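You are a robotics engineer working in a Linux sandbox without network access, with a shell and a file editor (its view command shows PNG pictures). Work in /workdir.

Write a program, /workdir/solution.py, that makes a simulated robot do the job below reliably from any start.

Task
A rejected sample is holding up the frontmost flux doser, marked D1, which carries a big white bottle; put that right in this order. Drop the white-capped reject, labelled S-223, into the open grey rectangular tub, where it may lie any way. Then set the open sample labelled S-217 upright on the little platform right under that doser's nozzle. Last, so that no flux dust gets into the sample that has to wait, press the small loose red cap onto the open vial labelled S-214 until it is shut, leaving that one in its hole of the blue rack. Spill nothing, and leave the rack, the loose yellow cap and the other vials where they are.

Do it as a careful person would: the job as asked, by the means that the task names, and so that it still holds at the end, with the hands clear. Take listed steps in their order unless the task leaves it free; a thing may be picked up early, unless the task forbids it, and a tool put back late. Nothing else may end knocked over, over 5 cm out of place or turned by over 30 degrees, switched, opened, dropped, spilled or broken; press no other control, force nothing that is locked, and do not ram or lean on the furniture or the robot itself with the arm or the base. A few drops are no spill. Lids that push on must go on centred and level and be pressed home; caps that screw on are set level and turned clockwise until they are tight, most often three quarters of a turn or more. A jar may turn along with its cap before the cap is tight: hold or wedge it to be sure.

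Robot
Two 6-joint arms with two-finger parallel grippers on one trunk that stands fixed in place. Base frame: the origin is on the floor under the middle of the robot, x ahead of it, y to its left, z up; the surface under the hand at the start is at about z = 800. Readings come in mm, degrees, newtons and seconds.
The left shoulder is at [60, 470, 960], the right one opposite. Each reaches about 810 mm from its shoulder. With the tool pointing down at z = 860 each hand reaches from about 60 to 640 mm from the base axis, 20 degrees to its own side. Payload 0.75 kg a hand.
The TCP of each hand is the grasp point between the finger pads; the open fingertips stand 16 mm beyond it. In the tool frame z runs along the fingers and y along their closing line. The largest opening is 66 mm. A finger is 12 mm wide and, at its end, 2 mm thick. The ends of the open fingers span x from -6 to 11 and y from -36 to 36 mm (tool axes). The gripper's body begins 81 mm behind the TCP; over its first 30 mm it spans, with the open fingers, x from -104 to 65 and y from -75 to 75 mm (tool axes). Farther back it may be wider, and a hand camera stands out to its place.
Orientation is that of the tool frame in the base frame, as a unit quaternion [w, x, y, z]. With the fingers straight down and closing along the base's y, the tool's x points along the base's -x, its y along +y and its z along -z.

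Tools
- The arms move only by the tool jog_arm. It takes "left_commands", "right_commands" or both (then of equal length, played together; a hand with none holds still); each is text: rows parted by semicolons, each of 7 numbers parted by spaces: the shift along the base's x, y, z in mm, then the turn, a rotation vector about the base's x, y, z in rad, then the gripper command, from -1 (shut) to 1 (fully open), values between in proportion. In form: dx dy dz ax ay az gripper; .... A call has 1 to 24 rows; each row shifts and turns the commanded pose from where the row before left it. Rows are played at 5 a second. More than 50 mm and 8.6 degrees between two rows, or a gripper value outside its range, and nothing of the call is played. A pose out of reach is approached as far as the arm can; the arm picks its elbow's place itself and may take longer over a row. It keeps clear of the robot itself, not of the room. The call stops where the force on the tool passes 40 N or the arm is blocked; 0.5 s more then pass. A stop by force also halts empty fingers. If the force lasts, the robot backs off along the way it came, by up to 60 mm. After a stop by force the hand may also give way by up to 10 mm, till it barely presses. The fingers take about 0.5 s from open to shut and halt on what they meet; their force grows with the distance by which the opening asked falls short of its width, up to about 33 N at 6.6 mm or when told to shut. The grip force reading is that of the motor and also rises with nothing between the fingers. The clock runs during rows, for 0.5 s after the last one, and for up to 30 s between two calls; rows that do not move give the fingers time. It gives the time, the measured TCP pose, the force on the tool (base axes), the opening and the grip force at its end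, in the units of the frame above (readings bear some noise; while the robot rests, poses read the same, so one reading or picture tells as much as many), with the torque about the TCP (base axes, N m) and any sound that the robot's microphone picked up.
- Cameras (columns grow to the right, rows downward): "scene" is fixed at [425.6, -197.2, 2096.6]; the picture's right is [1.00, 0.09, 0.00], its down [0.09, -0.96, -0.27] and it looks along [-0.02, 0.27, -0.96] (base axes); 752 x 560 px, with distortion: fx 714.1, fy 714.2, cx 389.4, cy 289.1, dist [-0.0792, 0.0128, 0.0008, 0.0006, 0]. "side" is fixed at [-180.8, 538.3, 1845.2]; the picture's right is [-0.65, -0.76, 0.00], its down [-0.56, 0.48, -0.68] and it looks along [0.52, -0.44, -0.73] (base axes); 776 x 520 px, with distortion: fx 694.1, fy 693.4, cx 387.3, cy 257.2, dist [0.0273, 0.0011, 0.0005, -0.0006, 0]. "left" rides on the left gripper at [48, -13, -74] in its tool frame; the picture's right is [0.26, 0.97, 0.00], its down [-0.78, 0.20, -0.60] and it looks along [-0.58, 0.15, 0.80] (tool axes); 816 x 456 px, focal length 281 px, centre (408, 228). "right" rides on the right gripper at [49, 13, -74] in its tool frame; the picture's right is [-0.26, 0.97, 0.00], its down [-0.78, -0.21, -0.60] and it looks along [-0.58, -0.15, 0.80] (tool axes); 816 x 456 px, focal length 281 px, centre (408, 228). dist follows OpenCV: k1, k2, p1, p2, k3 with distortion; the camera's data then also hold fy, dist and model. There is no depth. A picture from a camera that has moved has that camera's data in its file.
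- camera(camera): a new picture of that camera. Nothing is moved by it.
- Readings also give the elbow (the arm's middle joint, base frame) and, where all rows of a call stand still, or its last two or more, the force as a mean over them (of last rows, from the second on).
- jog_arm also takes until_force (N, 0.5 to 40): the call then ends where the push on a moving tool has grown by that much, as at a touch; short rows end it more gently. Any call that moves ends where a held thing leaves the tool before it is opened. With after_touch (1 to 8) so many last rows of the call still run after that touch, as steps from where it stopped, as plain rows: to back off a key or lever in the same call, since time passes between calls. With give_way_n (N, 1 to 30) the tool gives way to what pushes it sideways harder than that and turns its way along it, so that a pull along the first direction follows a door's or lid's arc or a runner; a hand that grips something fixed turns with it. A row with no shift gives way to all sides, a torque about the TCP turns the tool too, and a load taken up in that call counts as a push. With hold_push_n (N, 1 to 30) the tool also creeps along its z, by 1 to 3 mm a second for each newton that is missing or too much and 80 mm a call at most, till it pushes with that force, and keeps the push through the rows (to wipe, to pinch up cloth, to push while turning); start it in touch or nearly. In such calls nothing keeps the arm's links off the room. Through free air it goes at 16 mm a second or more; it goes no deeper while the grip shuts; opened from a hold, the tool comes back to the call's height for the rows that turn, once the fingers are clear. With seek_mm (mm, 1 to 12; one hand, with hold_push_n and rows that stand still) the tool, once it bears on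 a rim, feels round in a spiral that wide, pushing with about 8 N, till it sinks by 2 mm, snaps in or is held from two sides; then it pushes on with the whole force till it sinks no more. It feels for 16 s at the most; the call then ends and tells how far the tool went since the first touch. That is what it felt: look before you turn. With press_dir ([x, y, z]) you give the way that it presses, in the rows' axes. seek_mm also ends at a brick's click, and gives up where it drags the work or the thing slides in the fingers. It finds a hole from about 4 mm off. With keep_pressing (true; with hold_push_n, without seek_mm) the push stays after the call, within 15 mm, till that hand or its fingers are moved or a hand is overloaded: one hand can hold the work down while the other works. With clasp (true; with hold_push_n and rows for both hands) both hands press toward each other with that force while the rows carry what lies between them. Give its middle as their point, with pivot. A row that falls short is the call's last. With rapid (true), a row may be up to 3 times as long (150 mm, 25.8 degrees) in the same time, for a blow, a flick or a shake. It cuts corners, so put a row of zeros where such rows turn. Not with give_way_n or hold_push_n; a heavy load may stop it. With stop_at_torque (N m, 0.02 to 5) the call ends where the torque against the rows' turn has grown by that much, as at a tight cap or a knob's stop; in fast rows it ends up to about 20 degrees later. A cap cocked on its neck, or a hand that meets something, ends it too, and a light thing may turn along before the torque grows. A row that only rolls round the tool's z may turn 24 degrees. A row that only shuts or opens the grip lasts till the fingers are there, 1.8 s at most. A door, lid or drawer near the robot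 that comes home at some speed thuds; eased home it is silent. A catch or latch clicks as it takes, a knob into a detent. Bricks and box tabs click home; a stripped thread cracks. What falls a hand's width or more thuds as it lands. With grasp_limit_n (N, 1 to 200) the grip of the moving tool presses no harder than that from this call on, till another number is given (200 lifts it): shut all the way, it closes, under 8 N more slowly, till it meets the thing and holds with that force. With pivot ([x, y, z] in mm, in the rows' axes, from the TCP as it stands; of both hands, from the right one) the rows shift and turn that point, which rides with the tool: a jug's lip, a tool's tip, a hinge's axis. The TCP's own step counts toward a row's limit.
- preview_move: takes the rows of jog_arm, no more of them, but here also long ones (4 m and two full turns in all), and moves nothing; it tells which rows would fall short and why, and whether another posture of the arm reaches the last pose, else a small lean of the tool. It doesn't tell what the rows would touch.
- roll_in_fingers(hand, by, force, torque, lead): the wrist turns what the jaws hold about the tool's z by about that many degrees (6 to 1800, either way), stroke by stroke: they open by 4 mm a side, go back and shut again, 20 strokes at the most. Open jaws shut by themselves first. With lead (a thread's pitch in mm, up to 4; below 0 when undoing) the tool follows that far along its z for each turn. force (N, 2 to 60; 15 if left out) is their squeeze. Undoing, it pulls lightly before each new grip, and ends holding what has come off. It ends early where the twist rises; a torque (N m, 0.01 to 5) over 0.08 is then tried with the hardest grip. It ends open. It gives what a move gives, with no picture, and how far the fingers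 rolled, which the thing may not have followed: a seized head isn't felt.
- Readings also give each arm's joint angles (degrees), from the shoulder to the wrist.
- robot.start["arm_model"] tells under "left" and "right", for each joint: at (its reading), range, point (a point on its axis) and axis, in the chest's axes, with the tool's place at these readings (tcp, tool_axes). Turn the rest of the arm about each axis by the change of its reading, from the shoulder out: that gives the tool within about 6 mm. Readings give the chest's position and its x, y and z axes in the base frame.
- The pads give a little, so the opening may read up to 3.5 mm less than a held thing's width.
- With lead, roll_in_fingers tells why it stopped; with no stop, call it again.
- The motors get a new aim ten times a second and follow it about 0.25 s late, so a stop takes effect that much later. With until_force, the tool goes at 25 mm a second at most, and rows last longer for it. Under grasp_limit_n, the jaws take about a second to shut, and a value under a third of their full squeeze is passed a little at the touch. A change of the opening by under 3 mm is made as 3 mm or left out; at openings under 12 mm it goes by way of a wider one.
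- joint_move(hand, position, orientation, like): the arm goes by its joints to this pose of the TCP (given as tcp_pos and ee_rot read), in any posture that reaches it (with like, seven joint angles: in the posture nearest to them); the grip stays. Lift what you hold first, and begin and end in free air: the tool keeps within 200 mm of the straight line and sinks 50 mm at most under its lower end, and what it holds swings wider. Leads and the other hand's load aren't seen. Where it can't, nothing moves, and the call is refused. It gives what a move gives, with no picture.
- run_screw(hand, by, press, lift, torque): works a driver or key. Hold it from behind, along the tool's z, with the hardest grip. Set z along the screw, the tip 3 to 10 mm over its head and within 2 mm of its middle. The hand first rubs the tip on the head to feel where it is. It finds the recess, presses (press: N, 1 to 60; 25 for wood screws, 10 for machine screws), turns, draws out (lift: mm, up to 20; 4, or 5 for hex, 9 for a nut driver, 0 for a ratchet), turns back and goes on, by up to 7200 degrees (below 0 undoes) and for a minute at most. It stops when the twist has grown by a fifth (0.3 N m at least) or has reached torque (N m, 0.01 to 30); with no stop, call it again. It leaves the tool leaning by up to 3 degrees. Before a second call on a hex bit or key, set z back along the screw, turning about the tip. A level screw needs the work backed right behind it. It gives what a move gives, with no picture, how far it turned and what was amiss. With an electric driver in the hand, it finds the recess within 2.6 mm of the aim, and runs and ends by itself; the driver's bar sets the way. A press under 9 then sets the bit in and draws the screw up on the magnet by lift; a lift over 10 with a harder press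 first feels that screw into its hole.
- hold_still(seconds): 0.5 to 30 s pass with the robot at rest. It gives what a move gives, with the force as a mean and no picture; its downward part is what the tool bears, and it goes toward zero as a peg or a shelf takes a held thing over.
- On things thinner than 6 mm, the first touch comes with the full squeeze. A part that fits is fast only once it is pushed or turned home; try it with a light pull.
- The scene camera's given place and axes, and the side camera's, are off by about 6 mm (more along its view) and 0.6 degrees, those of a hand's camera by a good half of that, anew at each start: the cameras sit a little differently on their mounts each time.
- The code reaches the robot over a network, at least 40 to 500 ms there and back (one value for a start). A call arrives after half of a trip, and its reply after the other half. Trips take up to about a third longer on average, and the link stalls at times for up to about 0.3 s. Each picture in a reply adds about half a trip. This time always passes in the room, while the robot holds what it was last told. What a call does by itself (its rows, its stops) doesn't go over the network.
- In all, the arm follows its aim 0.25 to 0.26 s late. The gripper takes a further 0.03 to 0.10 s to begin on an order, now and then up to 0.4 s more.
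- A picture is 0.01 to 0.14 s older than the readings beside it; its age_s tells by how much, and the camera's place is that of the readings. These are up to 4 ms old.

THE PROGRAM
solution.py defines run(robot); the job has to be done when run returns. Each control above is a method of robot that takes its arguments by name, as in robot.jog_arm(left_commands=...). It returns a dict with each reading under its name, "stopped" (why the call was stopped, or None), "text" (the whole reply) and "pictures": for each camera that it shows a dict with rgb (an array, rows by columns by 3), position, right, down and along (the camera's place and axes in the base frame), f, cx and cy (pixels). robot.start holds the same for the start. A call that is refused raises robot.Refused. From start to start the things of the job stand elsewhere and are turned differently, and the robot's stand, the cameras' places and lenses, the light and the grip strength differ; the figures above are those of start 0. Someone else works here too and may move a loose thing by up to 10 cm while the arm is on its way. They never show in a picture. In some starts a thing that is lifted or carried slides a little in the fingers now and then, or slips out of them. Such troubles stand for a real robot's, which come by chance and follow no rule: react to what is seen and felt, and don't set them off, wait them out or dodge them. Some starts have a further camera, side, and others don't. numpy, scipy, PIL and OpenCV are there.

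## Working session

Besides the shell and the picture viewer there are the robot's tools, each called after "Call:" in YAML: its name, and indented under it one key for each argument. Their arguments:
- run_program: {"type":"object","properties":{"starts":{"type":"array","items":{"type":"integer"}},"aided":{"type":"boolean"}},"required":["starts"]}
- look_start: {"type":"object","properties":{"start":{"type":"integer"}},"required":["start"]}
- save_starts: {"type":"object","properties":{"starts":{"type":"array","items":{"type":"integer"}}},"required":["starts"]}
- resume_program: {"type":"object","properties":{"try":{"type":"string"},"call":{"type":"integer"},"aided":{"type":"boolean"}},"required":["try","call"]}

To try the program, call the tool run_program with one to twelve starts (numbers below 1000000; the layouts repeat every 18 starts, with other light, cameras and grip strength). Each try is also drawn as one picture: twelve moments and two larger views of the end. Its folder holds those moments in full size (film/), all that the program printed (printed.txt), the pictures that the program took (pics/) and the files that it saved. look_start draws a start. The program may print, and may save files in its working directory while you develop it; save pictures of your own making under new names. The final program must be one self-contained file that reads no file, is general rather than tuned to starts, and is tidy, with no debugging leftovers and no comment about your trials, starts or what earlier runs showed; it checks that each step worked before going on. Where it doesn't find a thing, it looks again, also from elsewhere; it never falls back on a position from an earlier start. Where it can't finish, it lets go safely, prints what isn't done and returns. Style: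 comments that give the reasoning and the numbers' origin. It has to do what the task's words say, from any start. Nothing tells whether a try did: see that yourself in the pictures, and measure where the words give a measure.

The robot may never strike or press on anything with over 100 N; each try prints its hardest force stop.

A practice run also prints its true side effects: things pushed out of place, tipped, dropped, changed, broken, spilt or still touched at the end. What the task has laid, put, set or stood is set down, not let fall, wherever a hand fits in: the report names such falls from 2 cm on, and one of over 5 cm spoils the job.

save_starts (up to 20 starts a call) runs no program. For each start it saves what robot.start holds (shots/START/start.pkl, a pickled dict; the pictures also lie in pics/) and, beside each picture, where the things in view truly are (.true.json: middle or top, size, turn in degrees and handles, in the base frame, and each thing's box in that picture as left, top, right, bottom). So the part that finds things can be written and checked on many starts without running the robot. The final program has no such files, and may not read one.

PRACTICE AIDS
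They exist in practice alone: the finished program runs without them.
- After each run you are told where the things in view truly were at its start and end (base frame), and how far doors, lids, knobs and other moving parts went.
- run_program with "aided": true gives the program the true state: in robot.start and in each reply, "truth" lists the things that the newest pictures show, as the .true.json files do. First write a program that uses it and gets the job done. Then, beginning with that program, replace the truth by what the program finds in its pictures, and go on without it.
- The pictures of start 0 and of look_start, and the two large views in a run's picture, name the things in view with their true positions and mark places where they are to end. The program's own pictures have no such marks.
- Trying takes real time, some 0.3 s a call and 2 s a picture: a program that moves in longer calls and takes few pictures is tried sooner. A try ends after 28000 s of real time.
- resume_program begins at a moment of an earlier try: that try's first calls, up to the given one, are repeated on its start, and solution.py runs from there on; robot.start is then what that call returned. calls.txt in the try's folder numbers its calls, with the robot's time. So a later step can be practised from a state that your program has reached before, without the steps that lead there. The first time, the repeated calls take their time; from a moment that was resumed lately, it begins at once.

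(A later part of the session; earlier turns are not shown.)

```bash
cd /workdir; cat src/e_job.py
```

```text
# ---------------------------------------------------------------------------
# The job
# ---------------------------------------------------------------------------
SIDE_PITCH = 25.0  # the hand then passes 19 mm under the doser's barrel, and its camera 19 mm over the bench
CAP_PITCH = 65.0  # steep enough for the hand's camera to clear the bench and the rack's vials
CAP_LEAN = 10.0  # the cap's near edge then hangs 6 mm lower than its far one
FINGERTIP = np.array([4.5, 0.0, 16.0])  # the middle of the fingers' ends, in tool axes
FINGER_EDGE = np.array([8.3, 0.0, 16.0])  # their lowest point while the hand leans
PARKING = {"left": (230, 520, 1150), "right": (230, -520, 1150)}  # beside the bench, out of the cameras' way
ATTEMPTS = 8


class Job:
    """What is known of the bench, and the three steps. Each step can be begun again at any point."""

    def __init__(self, robot):
        self.robot = robot
        self.left, self.right = Arm(robot, "left"), Arm(robot, "right")
        self.left.other, self.right.other = self.right, self.left
        self.room, self.machine = Room(), None
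        self.first_view = Picture(robot.start["pictures"]["scene"])
        self.spot_machine(self.first_view)
        for arm in (self.left, self.right):
            # The boxes are coarse, and a hand may begin inside one. Back toward its shoulder there is room.
            if arm.clearance(self.room, arm.here[None], leeway=np.inf)[0] < 0:
                arm.way_out = [shifted(arm.here, heading(bearing(arm.link.shoulder - arm.tcp)) * 100)]
        # Where things were last seen: the middles of the tub's opening, of rims and of the cap's top.
        self.tub = self.tub_yaw = self.sample = self.cap = self.waiting = self.rims = self.fallen = None
        self.reject_is_out = self.sample_is_set = self.cap_is_on = False
        self.hidden_tub = np.zeros(3)  # where the tub stood when the hand last hid all of it

    # --- looking round ---

    def look(self, arm):
        return arm.look(self.machine.yaw if self.machine else 0.0)

    def back_out(self, arm):
        while arm.way_out:
            arm.slide(arm.way_out.pop(), 8)

    def park(self, arm):
        self.back_out(arm)
        parked = pose_of(PARKING[arm.hand], 0, arm.held.pitch if arm.held else 90)  # nothing held is tipped
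        if arm.held:
            parked[0] += 130 * np.cos(np.radians(parked[4]))  # so that the wrist has room
        if np.abs(arm.here - parked).max() > 15:
            arm.travel(self.room, parked)

    def fixed_view(self, camera="scene"):
        picture = Picture(self.robot.camera(camera=camera)["pictures"][camera])
        keep(picture)  # DBG
        return picture

    def views(self):
        """Pictures of the bench: from the fixed cameras first, then from the empty hands held over it."""
        for camera in ("scene", "side"):
            if camera in self.robot.start["pictures"]:
                yield self.fixed_view(camera)
        for arm, side in ((self.left, 1), (self.right, -1)):
            if not arm.held:
                arm.open(arm.OPEN, 1)
                for x, y, pitch in ((240, 280, 80), (240, 90, 80), (330, 170, 95)):
                    arm.travel(self.room, pose_of((x, side * y, 1070), -side * 15, pitch))
                    yield self.look(arm)
                self.park(arm)

    def look_for(self, *needed):
        """Find the loose things anew, with both arms out of the way. Returns those of the needed
        ones that no view shows."""
        self.park(self.left)
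        self.park(self.right)
        # S-217 comes after the things that could be taken for it: the reject and the rack's vials.
        spotters = {"the tub": self.spot_tub, "S-223": self.spot_reject, "the rack": self.spot_rack,
                    "S-214": self.spot_waiting, "S-217": self.spot_sample, "the red cap": self.spot_cap}
        if "S-223" not in needed:
            del spotters["S-223"]
        for picture in self.views():
            if self.machine or self.spot_machine(picture):
                self.machine.adopt(picture)
                spotters = {name: spot for name, spot in spotters.items() if not spot(picture)}
            note("survey: missing", [name for name in needed if name in spotters], "tub", self.tub, self.tub_yaw, "sample", self.sample, "cap", self.cap, "waiting", self.waiting)  # DBG
            if not spotters.keys() & needed:
                break
        self.park(self.left)
        self.park(self.right)
        return [name for name in needed if name in spotters]

    def survey(self, *needed):
        missing = self.look_for(*needed)
        if missing:
            raise Stuck("cannot find " + " and ".join(missing))

    def spot_machine(self, picture):
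        self.machine = find_machine(picture)
        if self.machine:
            self.room.put_machine(self.machine)
        return self.machine is not None

    def spot_tub(self, picture):
        score, middle, yaw = find_tub(picture, self.machine.bench_places(3, TUB_H, 25), self.reject_is_out)
        if score > 0.72:
            self.tub, self.tub_yaw = middle, yaw
            self.room.put("tub", middle, yaw, TUB_L, TUB_W, BENCH_Z + TUB_H)
        return score > 0.72

    def spot_reject(self, picture):
        """Out of its cup it is in the tub or, if it has slipped from the fingers, on the bench."""
        def is_free(place):  # under the left arm's ways, with no known thing in the line of sight
            sight = place + np.outer(np.linspace(0, 120, 25), picture.pos - place) / (picture.pos - place)[2]
            return (apart(place, self.left.link.shoulder) < 750 and self.machine.free_bench(place[None], 0)[0]
                    and self.room.distance(sight).min() > 0)

        self.fallen = None
        self.room.boxes.pop("S-223", None)
        if self.spot_tub(picture) and tub_is_filled(picture, self.tub, self.tub_yaw):
            return True
        self.fallen = find_fallen(picture, self.first_view, is_free)
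        note("fallen", self.fallen and (self.fallen[0], self.fallen[1][:, 2]))  # DBG
        if self.fallen:
            self.room.put("S-223", self.fallen[0], 0, 2 * CAP_R, 2 * CAP_R, self.fallen[0][2])
        return self.fallen is not None

    def spot_rack(self, picture):
        rack = find_rack(picture, self.machine)
        if rack:
            self.room.put("rack", *rack, RACK_L, RACK_W, BENCH_Z + RACK_FLOOR + VIAL_H + CAP_LID)
        return rack is not None

    def spot_sample(self, picture):
        """S-217 is the one open vial that stands on the bench itself."""
        if "rack" not in self.room.boxes:
            return False
        places = self.machine.bench_places(2, VIAL_H, 10)
        yellow = picture.sample("yellow", picture.project(places)) > 0.4  # the yellow cap's edge shines like a rim
        score, rim = find_rims(picture, places[~yellow & (self.room.distance(places - UP * 30, ["S-217"]) > 8)], 1)[0]
        if score > 0.6:
            self.sample = rim
            self.room.put("S-217", rim, 0, 2 * VIAL_R, 2 * VIAL_R, BENCH_Z + VIAL_H)
        return score > 0.6

    def spot_cap(self, picture):
        caps = [cap for cap in find_caps(picture, "red", BENCH_Z + CAP_H)
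                if self.machine.free_bench(cap[None], 10)[0] and self.room.distance(cap[None])[0] > 8]
        if caps:
            self.cap = caps[0]
        return bool(caps) or self.cap_is_on

    def spot_waiting(self, picture):
        """The samples stand in the rack's front row, with the blanks behind them. S-214 is the
        one that is open, or on which the red cap has been laid."""
        rack = find_rack(picture, self.machine)
        if rack is None:
            return False
        middle, yaw = rack
        holes = at_height(middle, BENCH_Z + RACK_FLOOR + VIAL_H) + rack_holes(yaw)
        places = (holes[:, None] + grid(span(7.5, 1.5), span(7.5, 1.5), [0])).reshape(-1, 3)
        rims = [rim for score, rim in find_rims(picture, places, 6) if score > 0.65]
        caps = [cap - UP * CAP_LID for cap in find_caps(picture, "red", holes[0, 2] + CAP_LID)
                if np.linalg.norm(holes - cap, axis=1).min() < 14]
        back = heading(yaw + 90) * np.sign(heading(yaw + 90) @ heading(self.machine.yaw))
        front = [vial for vial in caps or rims if (vial - middle) @ back < 0]
        if front and rims:
            self.waiting, self.rims, self.cap_is_on = front[0], np.array(rims), bool(caps)
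        return bool(front and rims)

    def sight(self, arm, outline_from, place, least, name, extra=5.0, needed=True):
        """Fix the hand's position on a thing that should be at this place, and return the picture.

        It is only looked for as far off as the readings' error can explain, or `extra` mm more:
        beyond that it has been moved, and the fixed camera has to tell where to.
        """
        picture = self.look(arm)
        reach = 2.5 * arm.spread() + extra
        share, found = locate(picture, outline_from, place, reach, min(reach, 18))
        note("  sight", name, share, found - place, "reach %.0f" % reach)  # DBG
        if share > least and np.linalg.norm(found - place) < reach:
            arm.fix(picture, found - place)
        elif needed:
            arm.unsettle(8, 0.3)
            raise Again("%s is not seen where it was" % name)
        return picture

    def gauge(self, arm, picture, outline_from, searches, least):
        """Measure by its top how the held thing sits: it shifts as the fingers shut, and may slide
        or turn between them. Searches: (mm, degrees), tried in turn."""
        held = arm.held
        for reach, lean in searches:
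            upright = Rotation.align_vectors([arm.axes @ held.axis], [UP])[0].as_matrix()
            share, top, turn = locate_leaning(picture, outline_from, arm.in_room(held.top), reach,
                                              upright, arm.axes[:, 1], lean)
            note("  gauge", share, "top", arm.in_hand(top) - held.top, "lean", float(np.degrees(np.arcsin(np.cross(held.axis, arm.axes.T @ turn[:, 2])[1]))))  # DBG
            top, axis = arm.in_hand(top), arm.axes.T @ turn[:, 2]
            if share > least and abs(top[1]) < 3 and np.linalg.norm(np.cross(top, axis)) < 13:  # between the pads
                held.seen(top, axis, arm.in_hand(picture.pos))
                note("    held", held.top, held.pitch)  # DBG
                return

    def vial_grasp(self, name, top, pitch, under=14.0, enough=25.0):
        """(clearance, poses) of the best grasp so far under the top of a vial on the bench, and of the way down."""
        azimuths = span(120, 5)
        plans = [[pose_of(top + UP * (up - under) - heading(azimuth) * 4 * (pitch < 45), azimuth, pitch)
                  for up in (0, 25, under + 41)] for azimuth in azimuths]
        awkward = 0.02 * np.abs(azimuths - bearing(top - self.left.link.shoulder))
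        return self.left.best(self.room, plans, [name, "bench"], awkward, enough, gap=56)

    def take_vial(self, name, top, outline_from, plan):
        """Take a vial from the bench, after a look from above and one from just over the grasp."""
        arm = self.left
        grasp, _, above = plan
        arm.open(56, 1)
        arm.travel(self.room, aimed(top, grasp[3], max(grasp[4], 50), [0, 0, 90]))
        self.sight(arm, outline_from, top, 0.6, name)
        arm.slide(above)
        self.sight(arm, outline_from, top, 0.4, name)
        arm.way_out = [above]
        arm.slide(grasp)
        arm.settle(1.5, 4)
        arm.grasp(name, at_height(top, BENCH_Z), 2 * VIAL_R, top[2] - BENCH_Z)
        del self.room.boxes[name]
        self.back_out(arm)

    def set_down(self, arm, wanted=lambda spot: True):
        """Stand what the arm holds on the nearest free and wanted spot of the bench."""
        self.back_out(arm)
        held = arm.held
        spots = self.machine.to_world(grid(np.arange(-440, -199, 30), np.arange(-560, 41, 30), [BENCH_Z]))
        spots = spots[self.room.distance(spots + UP * 30) > 50]
        if self.cap is not None and held.name != "the red cap":
            spots = spots[np.linalg.norm(spots - self.cap, axis=1) > 90]
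        for spot in spots[np.argsort(np.linalg.norm(spots - arm.tcp, axis=1))]:
            azimuths = span(120, 10)
            plans = [[held.upright(spot + UP * up, azimuth) for up in (0, 25, 55)] for azimuth in azimuths]
            awkward = 0.02 * np.abs(azimuths - arm.pose[3])
            free, (down, hover, above) = arm.best(self.room, plans, ["bench"], awkward, gap=56)
            if free > 24 and wanted(spot):
                break
        else:
            raise Stuck("there is no free spot for %s" % held.name)
        note("set down", down)  # DBG
        arm.travel(self.room, hover)
        arm.way_out = [above]
        arm.slide(shifted(down, -UP * 8), 3, touch=True)  # past any error of height, so that it stands
        arm.relax()
        arm.open(56, 4)
        self.back_out(arm)

    # --- at the doser ---

    def fix_on_doser(self, least, with_reject=False, **how):
        return self.sight(self.left, lambda eye: doser_outline(eye, with_reject), self.machine.origin,
                          least, "D1", **how)

    def doser_azimuth(self, height, pitch):
        """The direction from which to reach a vial in the cup at this height. The farther from the right,
        the more room beside the mixer; but the straighter the elbow, whose friction then reads like a push."""
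        seat, azimuths = self.machine.origin + UP * (SEAT_Z + height), np.arange(10, 26, 2.5)
        plans = [[pose_of(seat - heading(azimuth) * back + UP * up, azimuth, pitch)
                  for back, up in ((4, 0), (4, 21), (50, 21))] for azimuth in azimuths + self.machine.yaw]
        free, plan = self.left.best(self.room, plans, DOSER_PARTS, 0.1 * azimuths, enough=28, fingers=False)
        note("doser plan", free, plan[0])  # DBG
        if free < 5:
            raise Stuck("D1 is out of reach")
        return plan[0, 3]

    def view_doser(self):
        """Look at the doser from 130 mm off, well clear of it whatever the readings' error."""
        arm = self.left
        arm.open(arm.OPEN, 1)
        views = [[pose_of(self.machine.origin + UP * 1055 - heading(azimuth) * 130, azimuth, SIDE_PITCH)]
                 for azimuth in np.arange(10, 70, 5) + self.machine.yaw]
        arm.travel(self.room, arm.best(self.room, views, enough=60)[1][0])
        return self.fix_on_doser(0.55, extra=25)

    def stands_in_cup(self, picture, outline_from, height, least):
        """Whether the picture shows a vial's top where it is when the vial stands in the cup. The bore
        leaves it 3 mm of play; its distance shows only in its size, which blur changes by several mm."""
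        expected = self.machine.origin + UP * (SEAT_Z + height)
        share, top = locate(picture, outline_from, expected, 10)
        note("  in cup", share, top - expected)  # DBG
        sight = (top - picture.pos) / np.linalg.norm(top - picture.pos)
< truncated lines 283-387 >
... under the hand")
        arm.slide(low)
        note("  low", truly(arm, "rejected sample vial", self.tub), truly(arm, "reject tub", self.tub))  # DBG
        arm.open(arm.OPEN, 4)

    def remove_reject(self):
        """The step is only done once the reject is seen in the tub."""
        self.survey("the tub")
        if not (self.left.held or self.reject_is_out):
            self.take_reject()
        if self.left.held:
            self.drop_reject()
        if self.look_for("S-223"):
            self.reject_is_out = False  # the cup is the one place left
            raise Again("S-223 is not seen in the tub")
        if self.fallen:
            top, turn = self.fallen
            if turn[2, 2] > 0.5:
                self.take_standing_reject(top)
            else:
                self.take_lying_reject(top, turn[:, 2])
            raise Again("S-223 has fallen beside the tub")

    # --- step 2: S-217 ---

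    def fetch_sample(self):
        """Take S-217 from the side, as the doser needs. Where the tub or the panel is in the way
        of that, first move it to a free spot with a grasp from above."""
        for _ in range(3):
            self.survey("the tub", "S-217")
            free, plan = self.vial_grasp("S-217", self.sample, SIDE_PITCH, enough=35)
            note("side plan", free, plan[0])  # DBG
            if free > 18:
                return self.take_vial("S-217", self.sample, rim_outline, plan)
            free, plan = max((self.vial_grasp("S-217", self.sample, pitch) for pitch in (90, 75, 60)),
                             key=lambda grasp: min(grasp[0], 15))
            note("steep plan", free, plan[0])  # DBG
            if free < 0:
                break
            self.take_vial("S-217", self.sample, rim_outline, plan)
            self.gauge(self.left, self.look(self.left), rim_outline, [(12, 10)], 0.8)
            self.set_down(self.left,
                          lambda spot: self.vial_grasp("S-217", spot + UP * VIAL_H, SIDE_PITCH, enough=45)[0] > 40)
        raise Stuck("there is no room to take S-217")

    def seat_sample(self):
        """The vial has to pass between the cup's edge and the nozzle, with 6 mm to spare above and
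        below, and then down into a bore that is 3 mm wider on each side."""
        arm, held, seat = self.left, self.left.held, self.machine.origin + UP * SEAT_Z
        azimuth = self.doser_azimuth(48, held.pitch)

        def over_seat(height, back=0.0):
            return held.upright(seat + UP * height - heading(azimuth) * back, azimuth)

        def foot_from_seat():
            self.gauge(arm, self.fix_on_doser(0.25, needed=False), rim_outline, [(8, 5), (22, 25)], 0.7)
            note("  miss", arm.in_room(held.foot) - seat, truly(arm, "sample vial", seat))  # DBG
            return arm.in_room(held.foot) - seat

        self.back_out(arm)
        arm.travel(self.room, over_seat(21, 70))
        self.fix_on_doser(0.35, extra=15)
        for _ in range(8):
            arm.slide(over_seat(21, 45), 8)
            arm.way_out = []
            if abs(foot_from_seat()[2] - 21) > 4:
                continue
            if not 10 < held.pitch < 31:  # beyond that the hand meets the barrel, or the arm the mixer
                self.set_down(arm)
                raise Again("S-217 has turned in the fingers")
            arm.way_out = [over_seat(21, 45), over_seat(21)]
            # Stopping just short lets the joints go on in the same direction, which keeps them exact.
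            arm.slide(over_seat(21, 1.5), 8)
            if np.hypot(*foot_from_seat()[:2]) > 4.5:
                continue
            way_down = np.r_[between(arm.here, over_seat(17), 1.5, 1), eased(over_seat(17), over_seat(-4), 4)]
            arm.follow(way_down, touch=True)
            if foot_from_seat()[2] < 5:
                break
            arm.slide(over_seat(20), 6)  # it stands on the cup's edge
        else:
            raise Again("S-217 does not go into the cup")
        arm.relax()
        arm.open(50, 4)
        self.sample_is_set = True
        arm.way_out = [shifted(arm.here, UP * 4 - heading(azimuth) * 55)]
        self.back_out(arm)
        return self.fix_on_doser(0.3)

    def set_sample(self):
        """The step is only done once S-217's rim is seen where it is when the vial stands in the cup."""
        if self.sample_is_set:
            picture = self.view_doser()
        else:
            if not self.left.held:
                self.fetch_sample()
            picture = self.seat_sample()
        if not self.stands_in_cup(picture, rim_outline, VIAL_H, 0.65):
            raise Again("S-217 is not seen under the nozzle")

    # --- step 3: the cap ---

    def cap_grasp(self, cap, pitches):
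        """(clearance, poses) of the best grasp on the cap at this place, and of the way down."""
        options = grid(np.arange(-60, 91, 5), pitches)
        plans = [[aimed(at_height(cap, BENCH_Z + up), azimuth, pitch, FINGERTIP) for up in (2, 22, 70)]
                 for azimuth, pitch in options]
        outward = bearing(cap - self.right.link.shoulder)
        awkward = np.abs(options[:, 0] - outward) * 0.05 + (options[:, 1] - CAP_PITCH) * 2
        return self.right.best(self.room, plans, ["bench"], awkward, gap=56)

    def take_cap(self):
        """Take it between the very fingertips, which leaves its underside free for the vial's rim."""
        arm = self.right
        free, (grasp, hover, view) = self.cap_grasp(self.cap, [CAP_PITCH, 78, 90])
        note("cap plan", free, grasp)  # DBG
        if free < -5:
            raise Stuck("there is no room to take the red cap")
        arm.open(56, 1)
        arm.travel(self.room, view)
        self.sight(arm, cap_outline, self.cap, 0.7, "the red cap")
        arm.slide(hover)
        self.sight(arm, cap_outline, self.cap, 0.7, "the red cap")
        arm.way_out = [view]
        arm.slide(shifted(grasp, UP * 5), 6)
        arm.settle(1.2)
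        # The cap is only 8 mm high, so the fingertips go down onto the bench. Then the push is
        # taken off them, so that they can slide shut.
        arm.slide(shifted(grasp, -UP * 4), 4, touch=True)
        arm.unload()
        arm.grasp("the red cap", at_height(self.cap, BENCH_Z), 2 * CAP_R, CAP_H)
        # They still drag a little, which shifts hand and cap; against the dark bench it shows well by how much.
        share, top = locate(self.look(arm), cap_outline, arm.in_room(arm.held.top), 8)
        note("  cap in hand", arm.held.top, share, arm.in_hand(top), "F", arm.force)  # DBG
        if share > 0.7:
            arm.held.foot = arm.in_hand(top) - arm.held.axis * CAP_H
        self.back_out(arm)
        if grasp[4] > CAP_PITCH:  # a steeper hand may not reach the rack
            raise Again("the red cap has to be moved to a free spot first")

    def rack_azimuth(self):
        """Diagonally to the rack's rows the fingers pass between the neighbouring vials."""
        options = self.machine.yaw + np.array([45, 35, 55, 25, 0, -45, 90])
        plans = [[aimed(self.waiting + UP * up, azimuth, CAP_PITCH - lean, FINGERTIP)
                  for up, lean in ((55, 0), (-5, 0), (-5, CAP_LEAN))] for azimuth in options]
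        free, plan = self.right.best(self.room, plans, ["rack"], np.arange(len(options)) * 2, gap=46)
        note("rack plan", free, plan[1])  # DBG
        if free < 5:
            raise Stuck("S-214 is out of reach")
        return plan[0, 3]

    def fix_on_rack(self):
        """One rim could be taken for its neighbour, 42 mm on, but the pattern of them all cannot."""
        arm = self.right
        arm.travel(self.room, aimed(self.waiting + UP * 85, self.rack_azimuth(), CAP_PITCH, FINGERTIP))
        middles = self.rims - self.waiting
        self.sight(arm, lambda eye: rims_outline(eye, middles), self.waiting, 0.6, "the rack", extra=20)

    def cap_has_slid(self):
        """A slide down the fingers shows across the line of sight, where a picture is good to 0.5 mm."""
        arm = self.right
        picture, expected = self.look(arm), arm.in_room(arm.held.top)
        share, top = locate(picture, cap_outline, expected, 7)
        level = picture.pos + (top - picture.pos) * apart(expected, picture.pos) / apart(top, picture.pos)
        note("  watch", share, "slid %.1f" % (expected - level)[2], top - expected)  # DBG
        return share > 0.6 and level[2] < expected[2] - 1.6

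    def carry_cap(self, goal):
        """The fingertips overlap it by only 5 mm, and it must not fall among the vials. So it is
        watched on its way, and if it slides while the bench is nearer than the goal, taken anew."""
        arm = self.right
        for corner in arm.route(self.room, goal):
            for pose in between(arm.here, corner, 50, 20):
                if apart(arm.tcp, goal) > 45 and self.cap_has_slid():
                    raise Again("the red cap slides out of the fingers")
                arm.slide(pose, 25)

    def lay_cap_on(self):
        """Held level, the cap has only 1.3 mm of play round the rim. So it is put on leaning, with its
        near edge down beside the vial, and pushed on till that edge meets the glass. This allows
        for 3 mm of error, as the vial gives way in its hole. Let go, the far edge drops into place."""
        arm, held, rim = self.right, self.right.held, self.waiting
        azimuth = self.rack_azimuth()

        def over_rim(height, ahead=0.0):
            return aimed(rim + UP * height + heading(azimuth) * ahead, azimuth, held.pitch - CAP_LEAN, held.foot)

        self.carry_cap(held.upright(rim + UP * 45, azimuth))
        self.sight(arm, rim_outline, rim, 0.6, "S-214")
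        arm.way_out = [arm.pose]
        arm.slide(over_rim(25, -5.5), 8)
        picture = self.sight(arm, rim_outline, rim, 0.4, "S-214")
        self.gauge(arm, picture, cap_outline, [(6, 10), (12, 25)], 0.7)
        rim = rim + heading(azimuth) * BIAS[0] + heading(azimuth + 90) * BIAS[1] + UP * BIAS[2]  # DBG
        arm.slide(over_rim(10, -5.5), 6)
        arm.settle(1.2, 4, tries=4)
        note(" settled", arm.in_room(held.foot) - rim, truly(arm, "vial cap", rim), truly(arm, "sample vial", rim))  # DBG
        arm.slide(over_rim(-1, -5.5), 3, touch=True)
        note(" down", arm.in_room(held.foot) - rim, truly(arm, "vial cap", rim), truly(arm, "sample vial", rim))  # DBG
        for ahead in (2.3, 3.5, 5):  # friction may hold the hand back
            arm.slide(over_rim(-1, ahead), 2, touch=True)
            note(" hooked", arm.in_room(held.foot) - rim, truly(arm, "vial cap", rim), truly(arm, "sample vial", rim))  # DBG
            if (arm.in_room(held.foot) - rim) @ heading(azimuth) > 1.2:
                break
        arm.open(44, 4)
        self.cap_is_on = True
        arm.slide(held.upright(self.waiting + UP * 25, azimuth))

    def take_cap_off(self, top):
        arm = self.right
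        azimuth, pitch = arm.pose[3:]
        arm.open(50)
        arm.slide(aimed(top + UP * 4, azimuth, pitch, FINGERTIP), 6)
        arm.settle(1.2, 4, tries=3)
        arm.slide(aimed(top - UP * 7, azimuth, pitch, FINGERTIP), 3)
        arm.grasp("the red cap", top - UP * CAP_H, 2 * CAP_R, CAP_H)
        self.cap_is_on = False

    def see_cap_on(self):
        """(whether it lies level and centred, the middle of its top) of the cap on S-214."""
        expected = self.waiting + UP * (CAP_LID + 0.5)
        picture = self.look(self.right)
        share, top = locate(picture, cap_outline, expected, 7)
        note("  cap lies", share, top - expected, truly(self.right, "vial cap", expected))  # DBG
        if share > 0.78 and apart(top, expected) < 5 and abs(top[2] - expected[2]) < 2.5:
            return True, top
        # Caught on the rim at one side it leans by about 9 degrees, with its middle 2 mm higher.
        caps = [cap for cap, size in picture.blobs("red", COLOURED, expected[2] + 2)
                if size > 25 and apart(cap, expected) < 15]
        if not caps:
            self.cap_is_on = self.right.snapped = False
            raise Again("the cap has not stayed on S-214")
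        return False, caps[0]

    def press_cap(self):
        """Press the cap's middle with the shut fingertips; it snaps home at about 22 N."""
        arm, rim = self.right, self.waiting
        azimuth, pitch = arm.pose[3:]

        def over(point):
            return aimed(point, azimuth, pitch, FINGER_EDGE)

        for most in (30, 36, 36, None):
            level, top = self.see_cap_on()
            arm.way_out = [over(rim + UP * 55)]
            if arm.snapped:
                return
            if not level:  # pressing would push it into the vial's mouth
                self.take_cap_off(top)
                raise Again("the cap lies askew")
            if most:
                arm.open(0)
                arm.slide(over(top + UP * 5), 6)
                arm.settle(1.2, 4, tries=4)
                arm.slide(over(top - UP * 3), 3, touch=True)
                arm.press(FINGER_EDGE, most)
                arm.slide(over(rim + UP * 28))
                arm.open(50)
        raise Stuck("the cap does not snap on")

    def shut_waiting(self):
        """The step is only done once the cap is heard to snap and is seen on the vial."""
        arm = self.right
        if arm.held:  # after any trouble its hold is in doubt; only a grasp on the bench gives a known one
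            self.set_down(arm, lambda spot: self.cap_grasp(spot, [CAP_PITCH])[0] > 24)
        self.survey("S-214", "the red cap")
        arm.open(56, 1)
        self.fix_on_rack()
        if self.cap_is_on:
            arm.slide(aimed(self.waiting + UP * 28, *arm.pose[3:], FINGER_EDGE))
        else:
            self.take_cap()
            self.lay_cap_on()
        self.press_cap()

    # --- the whole ---

    def attempt(self, step):
        for _ in range(ATTEMPTS):
            try:
                return step()
            except Again as trouble:
                reason = str(trouble)
                note("AGAIN", reason, self.left.gap, self.right.gap)  # DBG
        raise Stuck(reason)

    def withdraw(self, arm):
        """Stand down what the hand still holds, and take it out of the way."""
        if arm.held:
            self.set_down(arm)
        self.park(arm)


def run(robot):
    job = Job(robot)
    job.left.anchor()
    job.right.anchor()
    steps = [("drop S-223 into the tub", job.remove_reject), ("set S-217 under D1's nozzle", job.set_sample),
             ("shut S-214 with the red cap", job.shut_waiting)]
    try:
        while steps:
            job.attempt(steps[0][1])
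            del steps[0]
        print("Done.")
    except (Stuck, robot.Refused) as trouble:
        print("Stopped: %s. Not done: %s." % (trouble, "; ".join(name for name, _ in steps)))
    for arm in (job.left, job.right):
        try:
            job.attempt(lambda: job.withdraw(arm))
        except (Stuck, robot.Refused) as trouble:
            print("The %s arm stays where it is: %s." % (arm.hand, trouble))
```

```bash
cd /workdir; sed -n 280,392p src/e_job.py
```

```text
        share, top = locate(picture, outline_from, expected, 10)
        note("  in cup", share, top - expected)  # DBG
        sight = (top - picture.pos) / np.linalg.norm(top - picture.pos)
        return share > least and np.linalg.norm(np.cross(top - expected, sight)) < 5 and apart(top, expected) < 14

    # --- step 1: the reject ---

    def take_reject(self):
        """Take it by its glass, midway between the cup's edge and its cap. The TCP stays 4 mm short of
        the vial's axis, which keeps the hand's body that much farther from the barrel."""
        arm, seat, height = self.left, self.machine.origin + UP * SEAT_Z, VIAL_H + CAP_LID
        self.view_doser()
        azimuth = self.doser_azimuth(40, SIDE_PITCH)
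        grasp = pose_of(seat + UP * 40 - heading(azimuth) * 4, azimuth, SIDE_PITCH)
        outside = shifted(grasp, -heading(azimuth) * 50)
        arm.travel(self.room, outside)
        if not self.stands_in_cup(self.fix_on_doser(0.4, True), white_cap_outline, height, 0.6):
            self.reject_is_out = True
            raise Again("S-223 does not stand under the nozzle")
        arm.way_out = [outside]
        arm.slide(grasp)
        self.fix_on_doser(0.25, True, needed=False)
        arm.settle(1.5)
        arm.grasp("S-223", seat, 2 * VIAL_R, height)
        # The cup is 14.5 mm deep and the nozzle is 25 mm over the cap: the lift has to end in between,
        # at 19 mm. Its first stroke aims low, as the shoulder's friction can make it 7 mm longer.
        arm.way_out = [shifted(outside, UP * 19), shifted(grasp, UP * 19)]
        rest = 15.0
        for _ in range(4):
            arm.slide(shifted(arm.here, UP * rest), 6)
            picture = self.fix_on_doser(0.2, needed=False)
            share, top = locate(picture, white_cap_outline, arm.in_room(arm.held.top), 15)
            if share > 0.65:
                arm.held.foot = arm.in_hand(top) - arm.held.axis * height
            rest = SEAT_Z + 19 - arm.in_room(arm.held.foot)[2]
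            note("  lifted", share, float(19 - rest), arm.held.foot, truly(arm, "rejected sample vial", seat))  # DBG
            if rest < 3:
                break
        arm.way_out = [shifted(arm.here, UP * rest - heading(azimuth) * 50)]
        self.back_out(arm)
        self.reject_is_out = True

    def take_standing_reject(self, top):
        free, plan = max((self.vial_grasp("S-223", top, pitch, 25) for pitch in (SIDE_PITCH, 35, 45)),
                         key=lambda grasp: min(grasp[0], 15))
        note("fallen plan", free, plan[0])  # DBG
        if free < 3:
            raise Stuck("there is no room to take S-223 from the bench")
        self.take_vial("S-223", top, lambda eye: cap_outline(eye, "white"), plan)

    def take_lying_reject(self, top, axis):
        """Take it across its glass, with the fingertips 2 mm over the bench. It turns into line as they shut."""
        arm = self.left
        options = grid(bearing(axis) + grid(span(180, 180), span(15, 15)).sum(1), [90, 75, 60, 105], [36, 26, 46])
        plans = [[pose_of(at_height(top - axis * along, BENCH_Z + FINGERTIP[2] + up), azimuth, pitch)
                  for up in (2, 25, 70)] for azimuth, pitch, along in options]
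        free, plan = arm.best(self.room, plans, ["bench", "S-223"], np.abs(options[:, 1] - 90) * 0.2, gap=48)
        note("fallen plan", free, plan[0])  # DBG
        if free < 3:
            raise Stuck("there is no room to take S-223 from the bench")
        arm.open(48, 1)
        arm.travel(self.room, plan[2])
        cap = top - axis * CAP_H / 2
        shifts = [patch - cap for patch, size in self.look(arm).blobs("white", 0.6, cap[2])
                  if 18 < size < 45 and apart(patch, cap) < 40]
        note("  fallen shifts", shifts)  # DBG
        if not shifts:
            raise Again("S-223 is not seen where it lay")
        grasp, hover, view = shifted(plan, max(shifts, key=axis.dot))  # the label is white too, but lower down
        arm.way_out = [view]
        arm.slide(hover)
        arm.slide(grasp, 6, touch=True)
        arm.grasp("S-223", at_height(grasp, BENCH_Z), 2 * VIAL_R, 2 * CAP_R)
        del self.room.boxes["S-223"]
        self.back_out(arm)

    def drop_reject(self):
        """Let it go with its foot inside the opening, so that it cannot bounce off the rim."""
        arm, held = self.left, self.left.held
        outward = bearing(self.tub - arm.link.shoulder)
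        azimuths, depth = outward + span(60, 10), 10
        if held.height < VIAL_H:  # held lying, it only fits in lengthwise, and could meet the rim
            azimuths, depth = self.tub_yaw + grid(span(360, 180), span(20, 20)).sum(1), -5
        options = grid(azimuths, [90, 80, 70, 60])

        def plan(azimuth, pitch):
            """A view with the tub beside the vial in the picture; over the opening; and down till
            the vial's foot is inside. At a pitch of 40 the hand's camera stays over the rim."""
            return [aimed(self.tub, azimuth, pitch, [0, 85, 95])] + [
                aimed(self.tub + UP * up, azimuth, max(held.pitch, 40), held.foot) for up in (18, -depth)]

        awkward = (90 - options[:, 1]) * 0.2 + np.abs(options[:, 0] - outward - 30) * 0.05
        free, (view, hover, low) = arm.best(self.room, [plan(*o) for o in options], ["tub"], awkward, enough=40)
        note("tub plan", free, view)  # DBG
        if free < 0:
            raise Stuck("the tub is out of reach")
        arm.travel(self.room, view)
        self.sight(arm, lambda eye: tub_outline(eye, self.tub_yaw), self.tub, 0.5, "the tub")
        above = shifted(hover, UP * 30)
        arm.follow(np.r_[between(arm.here, above, 25, 6), eased(above, hover, 12)])
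        arm.way_out = [above]
        # The hand now hides most of the tub from the fixed camera, but some of its rim shows, and
        # must not have moved. If the tub then turns out to stand where it stood, it was only hidden.
        shown = far_tub_outline(self.tub_yaw).scores(self.fixed_view(), self.tub[None], 2)[0]
        note("  peek", float(shown))  # DBG
        if shown < 0.12 and apart(self.tub, self.hidden_tub) > 5:
            self.hidden_tub = self.tub
            raise Again("the tub is not seen under the hand")
        arm.slide(low)
        note("  low", truly(arm, "rejected sample vial", self.tub), truly(arm, "reject tub", self.tub))  # DBG
        arm.open(arm.OPEN, 4)

    def remove_reject(self):
```

```bash
cd /workdir; sed -n 1,300p src/d_arm.py
```

```text
# ---------------------------------------------------------------------------
# The arms
# ---------------------------------------------------------------------------
# A pose is (x, y, z, azimuth, pitch) in mm and degrees: the TCP, the compass direction in
# which the fingers lean, and how far they point down. They always close on the level.
def pose_of(point, azimuth, pitch):
    return np.r_[point, azimuth, pitch].astype(float)


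def shifted(pose, by):
    return pose + np.r_[by, 0, 0]


def tool_axes(pose):
    return about(2, np.radians(pose[..., 3])) @ about(1, np.radians(pose[..., 4] + 90))


def aimed(point, azimuth, pitch, held):
    """The pose that puts a place on the tool (held, in tool axes) at this point."""
    pose = pose_of(point, azimuth, pitch)
    return shifted(pose, -tool_axes(pose) @ held)


def between(a, b, mm, degrees):
    """Poses from just after a up to b, in steps no longer than these."""
    n = int(max(np.linalg.norm((b - a)[:3]) / mm, np.hypot(*(b - a)[3:]) / degrees)) + 1
    return a + (b - a) * np.arange(1, n + 1)[:, None] / n


def eased(a, b, mm):
    """Like between, with the last step split in three that get shorter."""
    poses = np.r_[[a], between(a, b, mm, mm / 4)]
    return np.r_[poses[1:-1], b + (poses[-2] - b) * np.array([[0.4], [0.12], [0]])]


class Linkage:
    """One arm's geometry, taken from the robot's own arm model.

    Joints, in radians: base, shoulder, elbow, forearm roll, wrist pitch, wrist roll.
    """
    # Plans keep within these angles: 5 degrees or more inside the joints' ends, and 14 degrees
    # from a straight elbow or wrist, near which small moves of the tool need large ones of the joints.
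    LOW, HIGH = np.radians([[-150, -80, 14, -170, 14, -170], [150, 78, 138, 170, 121, 170]])

    def __init__(self, start, hand):
        model = start["arm_model"][hand]
        points = np.array(model["point"], float)
        self.shoulder = np.array(start["chest position"]) + points[1]
        self.upper = np.linalg.norm(points[3] - points[1])
        self.fore = np.linalg.norm(points[5] - points[3])
        self.hand = np.linalg.norm(np.array(model["tcp"]) - points[5])

    def forward(self, q):
        """(elbow, wrist, TCP, tool axes) for joints q."""
        base = about(2, q[..., 0])
        elbow = self.shoulder + (base @ about(1, q[..., 1]))[..., 2] * self.upper
        forearm = base @ about(1, q[..., 1] + q[..., 2] - np.pi / 2)
        wrist = elbow + forearm[..., 0] * self.fore
        axes = forearm @ about(0, q[..., 3]) @ about(1, q[..., 4]) @ about(0, q[..., 5]) @ about(1, np.pi / 2)
        return elbow, wrist, wrist + axes[..., 2] * self.hand, axes

    def inverse(self, tcp, axes):
        """Joints with the elbow up and the wrist bent forward; the elbow is straight beyond reach."""
        w = tcp - axes[..., 2] * self.hand - self.shoulder
        d = np.linalg.norm(w, axis=-1)
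        a, b = self.upper, self.fore
        base = np.arctan2(w[..., 1], w[..., 0])
        shoulder = np.arccos(w[..., 2] / d) - np.arccos(np.clip((a * a + d * d - b * b) / (2 * a * d), -1, 1))
        elbow = np.pi - np.arccos(np.clip((a * a + b * b - d * d) / (2 * a * b), -1, 1))
        forearm = about(2, base) @ about(1, shoulder + elbow - np.pi / 2)
        m = np.swapaxes(forearm, -1, -2) @ axes @ about(1, -np.pi / 2)
        return np.stack([base, shoulder, elbow, np.arctan2(m[..., 1, 0], -m[..., 2, 0]),
                         np.arccos(np.clip(m[..., 0, 0], -1, 1)), np.arctan2(m[..., 0, 1], m[..., 0, 2])], -1)

    def levers(self, q):
        """The TCP's shift per radian of each joint, as columns."""
        return (self.forward(q + np.eye(6) * 1e-5)[2] - self.forward(q)[2]).T * 1e5

    def torques(self, q, point, force):
        """The joints' torques (N m) that make the place `point` of the tool push with this force."""
        _, _, tcp, axes = self.forward(np.r_[[q], q + np.eye(6) * 1e-5])
        places = tcp + axes @ point
        return (places[1:] - places[0]) @ force * 100

    def slack(self, q):
        """Degrees left to the nearest of the joints' limits or, if they are fewer, the millimetres to
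        spare over the trunk's plate (x under 88, z under 882), from which the robot keeps the wrist 55 mm."""
        over_trunk = np.linalg.norm(np.maximum(self.forward(q)[1][..., ::2] - [88, 882], 0), axis=-1) - 55
        return np.minimum(np.degrees(np.minimum(q - self.LOW, self.HIGH - q)).min(-1), over_trunk)


def hand_hull(gap):
    """Points on the hand's outside in tool axes: (body, fingers). The sizes are those of the
    robot's description, and for the parts behind it as measured in the fixed cameras."""
    rail = grid([-26, 30], span(75, 18.75), [-108, -76])
    wrist = grid([-25, 25], [-32, 0, 32], [-215, -190, -165, -140, -115])
    bracket = np.array([(x, y, z) for y in (-23, 0, 23)
                        for x, z in ((-88, -92), (-106, -112), (-106, -132), (-75, -150), (-55, -112))])
    camera = grid([40, 65], [-26, 0, 26], [-95, -72])
    fingers = np.array([(x * side, (gap / 2 + y) * hand, z) for side in (-1, 1) for hand in (-1, 1)
                        for x, y, z in ((6, 2, 16), (11, 7, -6), (19, 15, -32), (28, 24, -58), (28, 0, -58))])
    return np.r_[rail, wrist, bracket, camera], fingers


class Room:
    """The obstacles, as upright boxes."""

    def __init__(self):
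        self.boxes = {}

    def put_machine(self, machine):
        for name, (x0, x1, y0, y1, bottom, top) in FIXED_BOXES.items():
            middle = machine.to_world([(x0 + x1) / 2, (y0 + y1) / 2, 0])
            self.put(name, middle, machine.yaw, x1 - x0, y1 - y0, top, bottom)

    def put(self, name, middle, yaw, length, width, top, bottom=BENCH_Z):
        self.boxes[name] = (at_height(middle, (top + bottom) / 2), about(2, np.radians(yaw)),
                            np.array([length, width, top - bottom]) / 2)

    def distance(self, points, ignore=()):
        """From each point to the nearest box; below 0 inside one, and 120 at most."""
        nearest = np.full(points.shape[:-1], np.inf)
        flat = points.reshape(-1, 3)
        low, high = flat.min(0), flat.max(0)
        for name, (middle, turn, half) in self.boxes.items():
            extent = np.abs(turn) @ half + 120  # farther boxes do not matter
            if name in ignore or (middle + extent < low).any() or (middle - extent > high).any():
                continue
            over = np.abs((points - middle) @ turn) - half
            outside = np.sqrt((np.maximum(over, 0) ** 2).sum(-1))
            nearest = np.minimum(nearest, outside + np.minimum(over.max(-1), 0))
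        return np.minimum(nearest, 120)


    """Something is not as expected: back off, look round anew and try the step again."""


class Stuck(Exception):
    """A step cannot be done."""


class Held:
    """A round thing in the fingers: the middle of its underside and its axis, in tool axes."""

    def __init__(self, name, width, height, foot, axis):
        self.name, self.width, self.height, self.foot, self.axis = name, width, height, foot, axis

    @property
    def top(self):
        return self.foot + self.axis * self.height

    @property
    def pitch(self):
        """The tool's pitch at which the thing is upright."""
        return float(np.degrees(np.arctan2(-self.axis[2], -self.axis[0])))

    def upright(self, foot, azimuth):
        """The pose that stands the thing upright on this point."""
        return aimed(foot, azimuth, self.pitch, self.foot)

    def seen(self, top, axis, eye):
        """Weigh a picture's measure of the top and the axis against what was known.

        A picture is good to 0.3 mm across the line of sight, but only to 3 mm along it and to
        2 degrees. A firm hold is good to 1 mm; what slides in it goes mostly along its upright axis.
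        """
        sight = (top - eye) / np.linalg.norm(top - eye)
        shift, turn = top - self.top, Rotation.align_vectors([axis], [self.axis])[0]
        turned = turn.magnitude() > np.radians(4.5)
        doubt = np.eye(3) * (4 if turned else 1) ** 2 + np.outer(self.axis, self.axis) * 2 ** 2
        if np.linalg.norm(np.cross(shift, sight)) > 2.5:
            doubt += np.eye(3) * 1.5 ** 2 + np.outer(self.axis, self.axis) * 8 ** 2
        top = self.top + doubt @ np.linalg.solve(doubt + np.eye(3) * 0.3 ** 2 + np.outer(sight, sight) * 3 ** 2, shift)
        self.axis = (turn ** (1.0 if turned else 0.3)).apply(self.axis)
        self.foot = top - self.axis * self.height

    def hull(self):
        frame = np.array([np.cross(self.axis, [0, 1, 0]), (0, 1, 0), self.axis])
        return self.foot + grid([-CAP_R, CAP_R], [-CAP_R, CAP_R], np.linspace(0, self.height, 3)) @ frame


class Arm:
    """One arm: where its hand truly is, which ways are free, and how to get it there despite its soft joints."""

    # The joints' friction leaves each joint behind its command. Rows: moving down (-) and up (+)
    # in angle; in degrees, as measured in slow steps. The shoulder's share when it lifts the arm
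    # grows with the reach, and is added in lag().
    LAG = np.radians([[-0.05, 0.0, -0.6, -0.15, -0.25, 0.0], [0.15, -0.1, -0.1, 0.15, 0.1, 0.15]])
    LIFT_LAG = np.radians(0.0048)  # per mm of reach
    STIFFNESS = np.array([170, 170, 330, 100, 110, 100])  # N m per rad, from pushes on the bench
    # The readings' errors are followed by a Kalman filter. Its state: the six joints' offsets
    # (degrees), then a shift (mm) and a turn (degrees) for the rest, which is mostly the fixed
    # camera's error. These are their spreads before anything has been seen.
    FIRST_DOUBT = np.array([0.8, 0.6, 0.8, 2.4, 1.5, 2.2, 10, 10, 4, 0.3, 0.3, 0.5])
    OPEN = 66.0

    def __init__(self, robot, hand):
        self.robot, self.hand, self.other = robot, hand, None
        self.link = Linkage(robot.start, hand)
        self.errors, self.doubt = np.zeros(12), np.diag(self.FIRST_DOUBT ** 2)
        self.learnt = np.zeros((2, 6))  # what this arm's lag has beyond LAG
        self.rising = np.ones(6, int)
        self.opening = self.OPEN
        self.held = None
        self.way_out = []  # poses that lead back into free air, the first one last
        self.mounts = []  # the camera's errors of place, as pictures of the fingers have shown them
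        self.snapped = False
        self.read(robot.start)
        self.last_look = self.q
        self.command = self.q  # the joint angles that the robot aims at
        self.pose = pose_of(self.tcp, bearing(self.axes[:, 1]) - 90, 90)
        self.gauge_camera(robot.start["pictures"][hand])

    def read(self, reply):
        w, x, y, z = reply[self.hand + "_ee_rot"]
        self.read_tcp = np.array(reply[self.hand + "_tcp_pos"], float)
        self.read_axes = Rotation.from_quat([x, y, z, w]).as_matrix()
        self.q = self.link.inverse(self.read_tcp, self.read_axes)
        self.read_joints = list(reply[self.hand + "_joint angles"])
        self.gap = reply[self.hand + "_finger_gap"]
        self.force = np.array(reply[self.hand + "_wrist_force"], float)
        self.snapped |= any("heard" in line and "snap" in line for line in reply["text"].splitlines())
        self.reply = reply  # DBG

    def true_pose(self, errors):
        """(TCP, tool axes) if the readings have these errors."""
        tcp, axes = self.link.forward(self.q + np.radians(errors[..., :6]))[2:]
        return tcp + errors[..., 6:9], Rotation.from_rotvec(errors[..., 9:], degrees=True).as_matrix() @ axes

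    def joints(self, poses):
        """The joints' readings at which the tool truly has these poses."""
        turn = Rotation.from_rotvec(self.errors[9:], degrees=True).as_matrix()
        q = self.link.inverse(poses[..., :3] - self.errors[6:9], turn.T @ tool_axes(poses))
        return q - np.radians(self.errors[:6])

    @property
    def tcp(self):
        return self.true_pose(self.errors)[0]

    @property
    def axes(self):
        return self.true_pose(self.errors)[1]

    @property
    def here(self):
        """The pose that the hand is at."""
        azimuth = self.pose[3] + (bearing(self.axes[:, 1]) - 90 - self.pose[3] + 180) % 360 - 180
        fingers = self.axes[:, 2]
        return pose_of(self.tcp, azimuth, np.degrees(np.arctan2(-fingers[2], fingers @ heading(azimuth))))

    def in_room(self, place):
        return self.tcp + self.axes @ place

    def in_hand(self, point):
        return self.axes.T @ (point - self.tcp)

    # --- seeing ---

    def slopes(self):
        """How the TCP (rows 0 to 2) and the tool's turn (rows 3 to 5) change with each of the errors."""
        tcp, axes = self.true_pose(self.errors + np.eye(12) * 1e-3)
        return np.c_[tcp - self.tcp, Rotation.from_matrix(axes @ self.axes.T).as_rotvec(degrees=True)].T * 1e3

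    def believe(self, slopes, surprise, noise, gate=np.inf):
        """Take a measurement into the filter, unless it is more than `gate` spreads off."""
        inverse = np.linalg.inv(slopes @ self.doubt @ slopes.T + np.eye(3) * noise ** 2)
        if surprise @ inverse @ surprise > gate ** 2:
            return False
        gain = self.doubt @ slopes.T @ inverse
        self.errors, self.doubt = self.errors + gain @ surprise, self.doubt - gain @ slopes @ self.doubt
        return True

    def unsettle(self, mm, degrees):
        """Grow less sure of the hand's place and turn. Heights are known better than the rest."""
        self.doubt = self.doubt + np.diag(np.r_[np.zeros(6), mm, mm, 0.6 * mm, degrees, degrees, degrees] ** 2)

    def spread(self):
        """How far the TCP may be from where it is believed, in mm (one standard deviation)."""
        slopes = self.slopes()[:3]
        return float(np.sqrt(np.linalg.eigvalsh(slopes @ self.doubt @ slopes.T).max()))

    def gauge_camera(self, data):
        """The camera sits some millimetres off its given place: the open fingers show how."""
        if self.gap > 45 and len(self.mounts) < 7:
            picture = Picture(data)
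            picture.pos = self.read_axes.T @ (picture.pos - self.read_tcp)
            picture.axes = self.read_axes.T @ picture.axes
            share, offset = locate(picture, lambda eye: finger_outline(self.gap), np.zeros(3), 10)
            note("    fingers", self.hand, share, offset)  # DBG
            if share > 0.8:
                self.mounts.append(offset)

    def look(self, bench_yaw):
        """A picture from this hand, with the camera's true place and axes."""
        data = self.robot.camera(camera=self.hand)["pictures"][self.hand]
        self.gauge_camera(data)
        picture = Picture(data)
```

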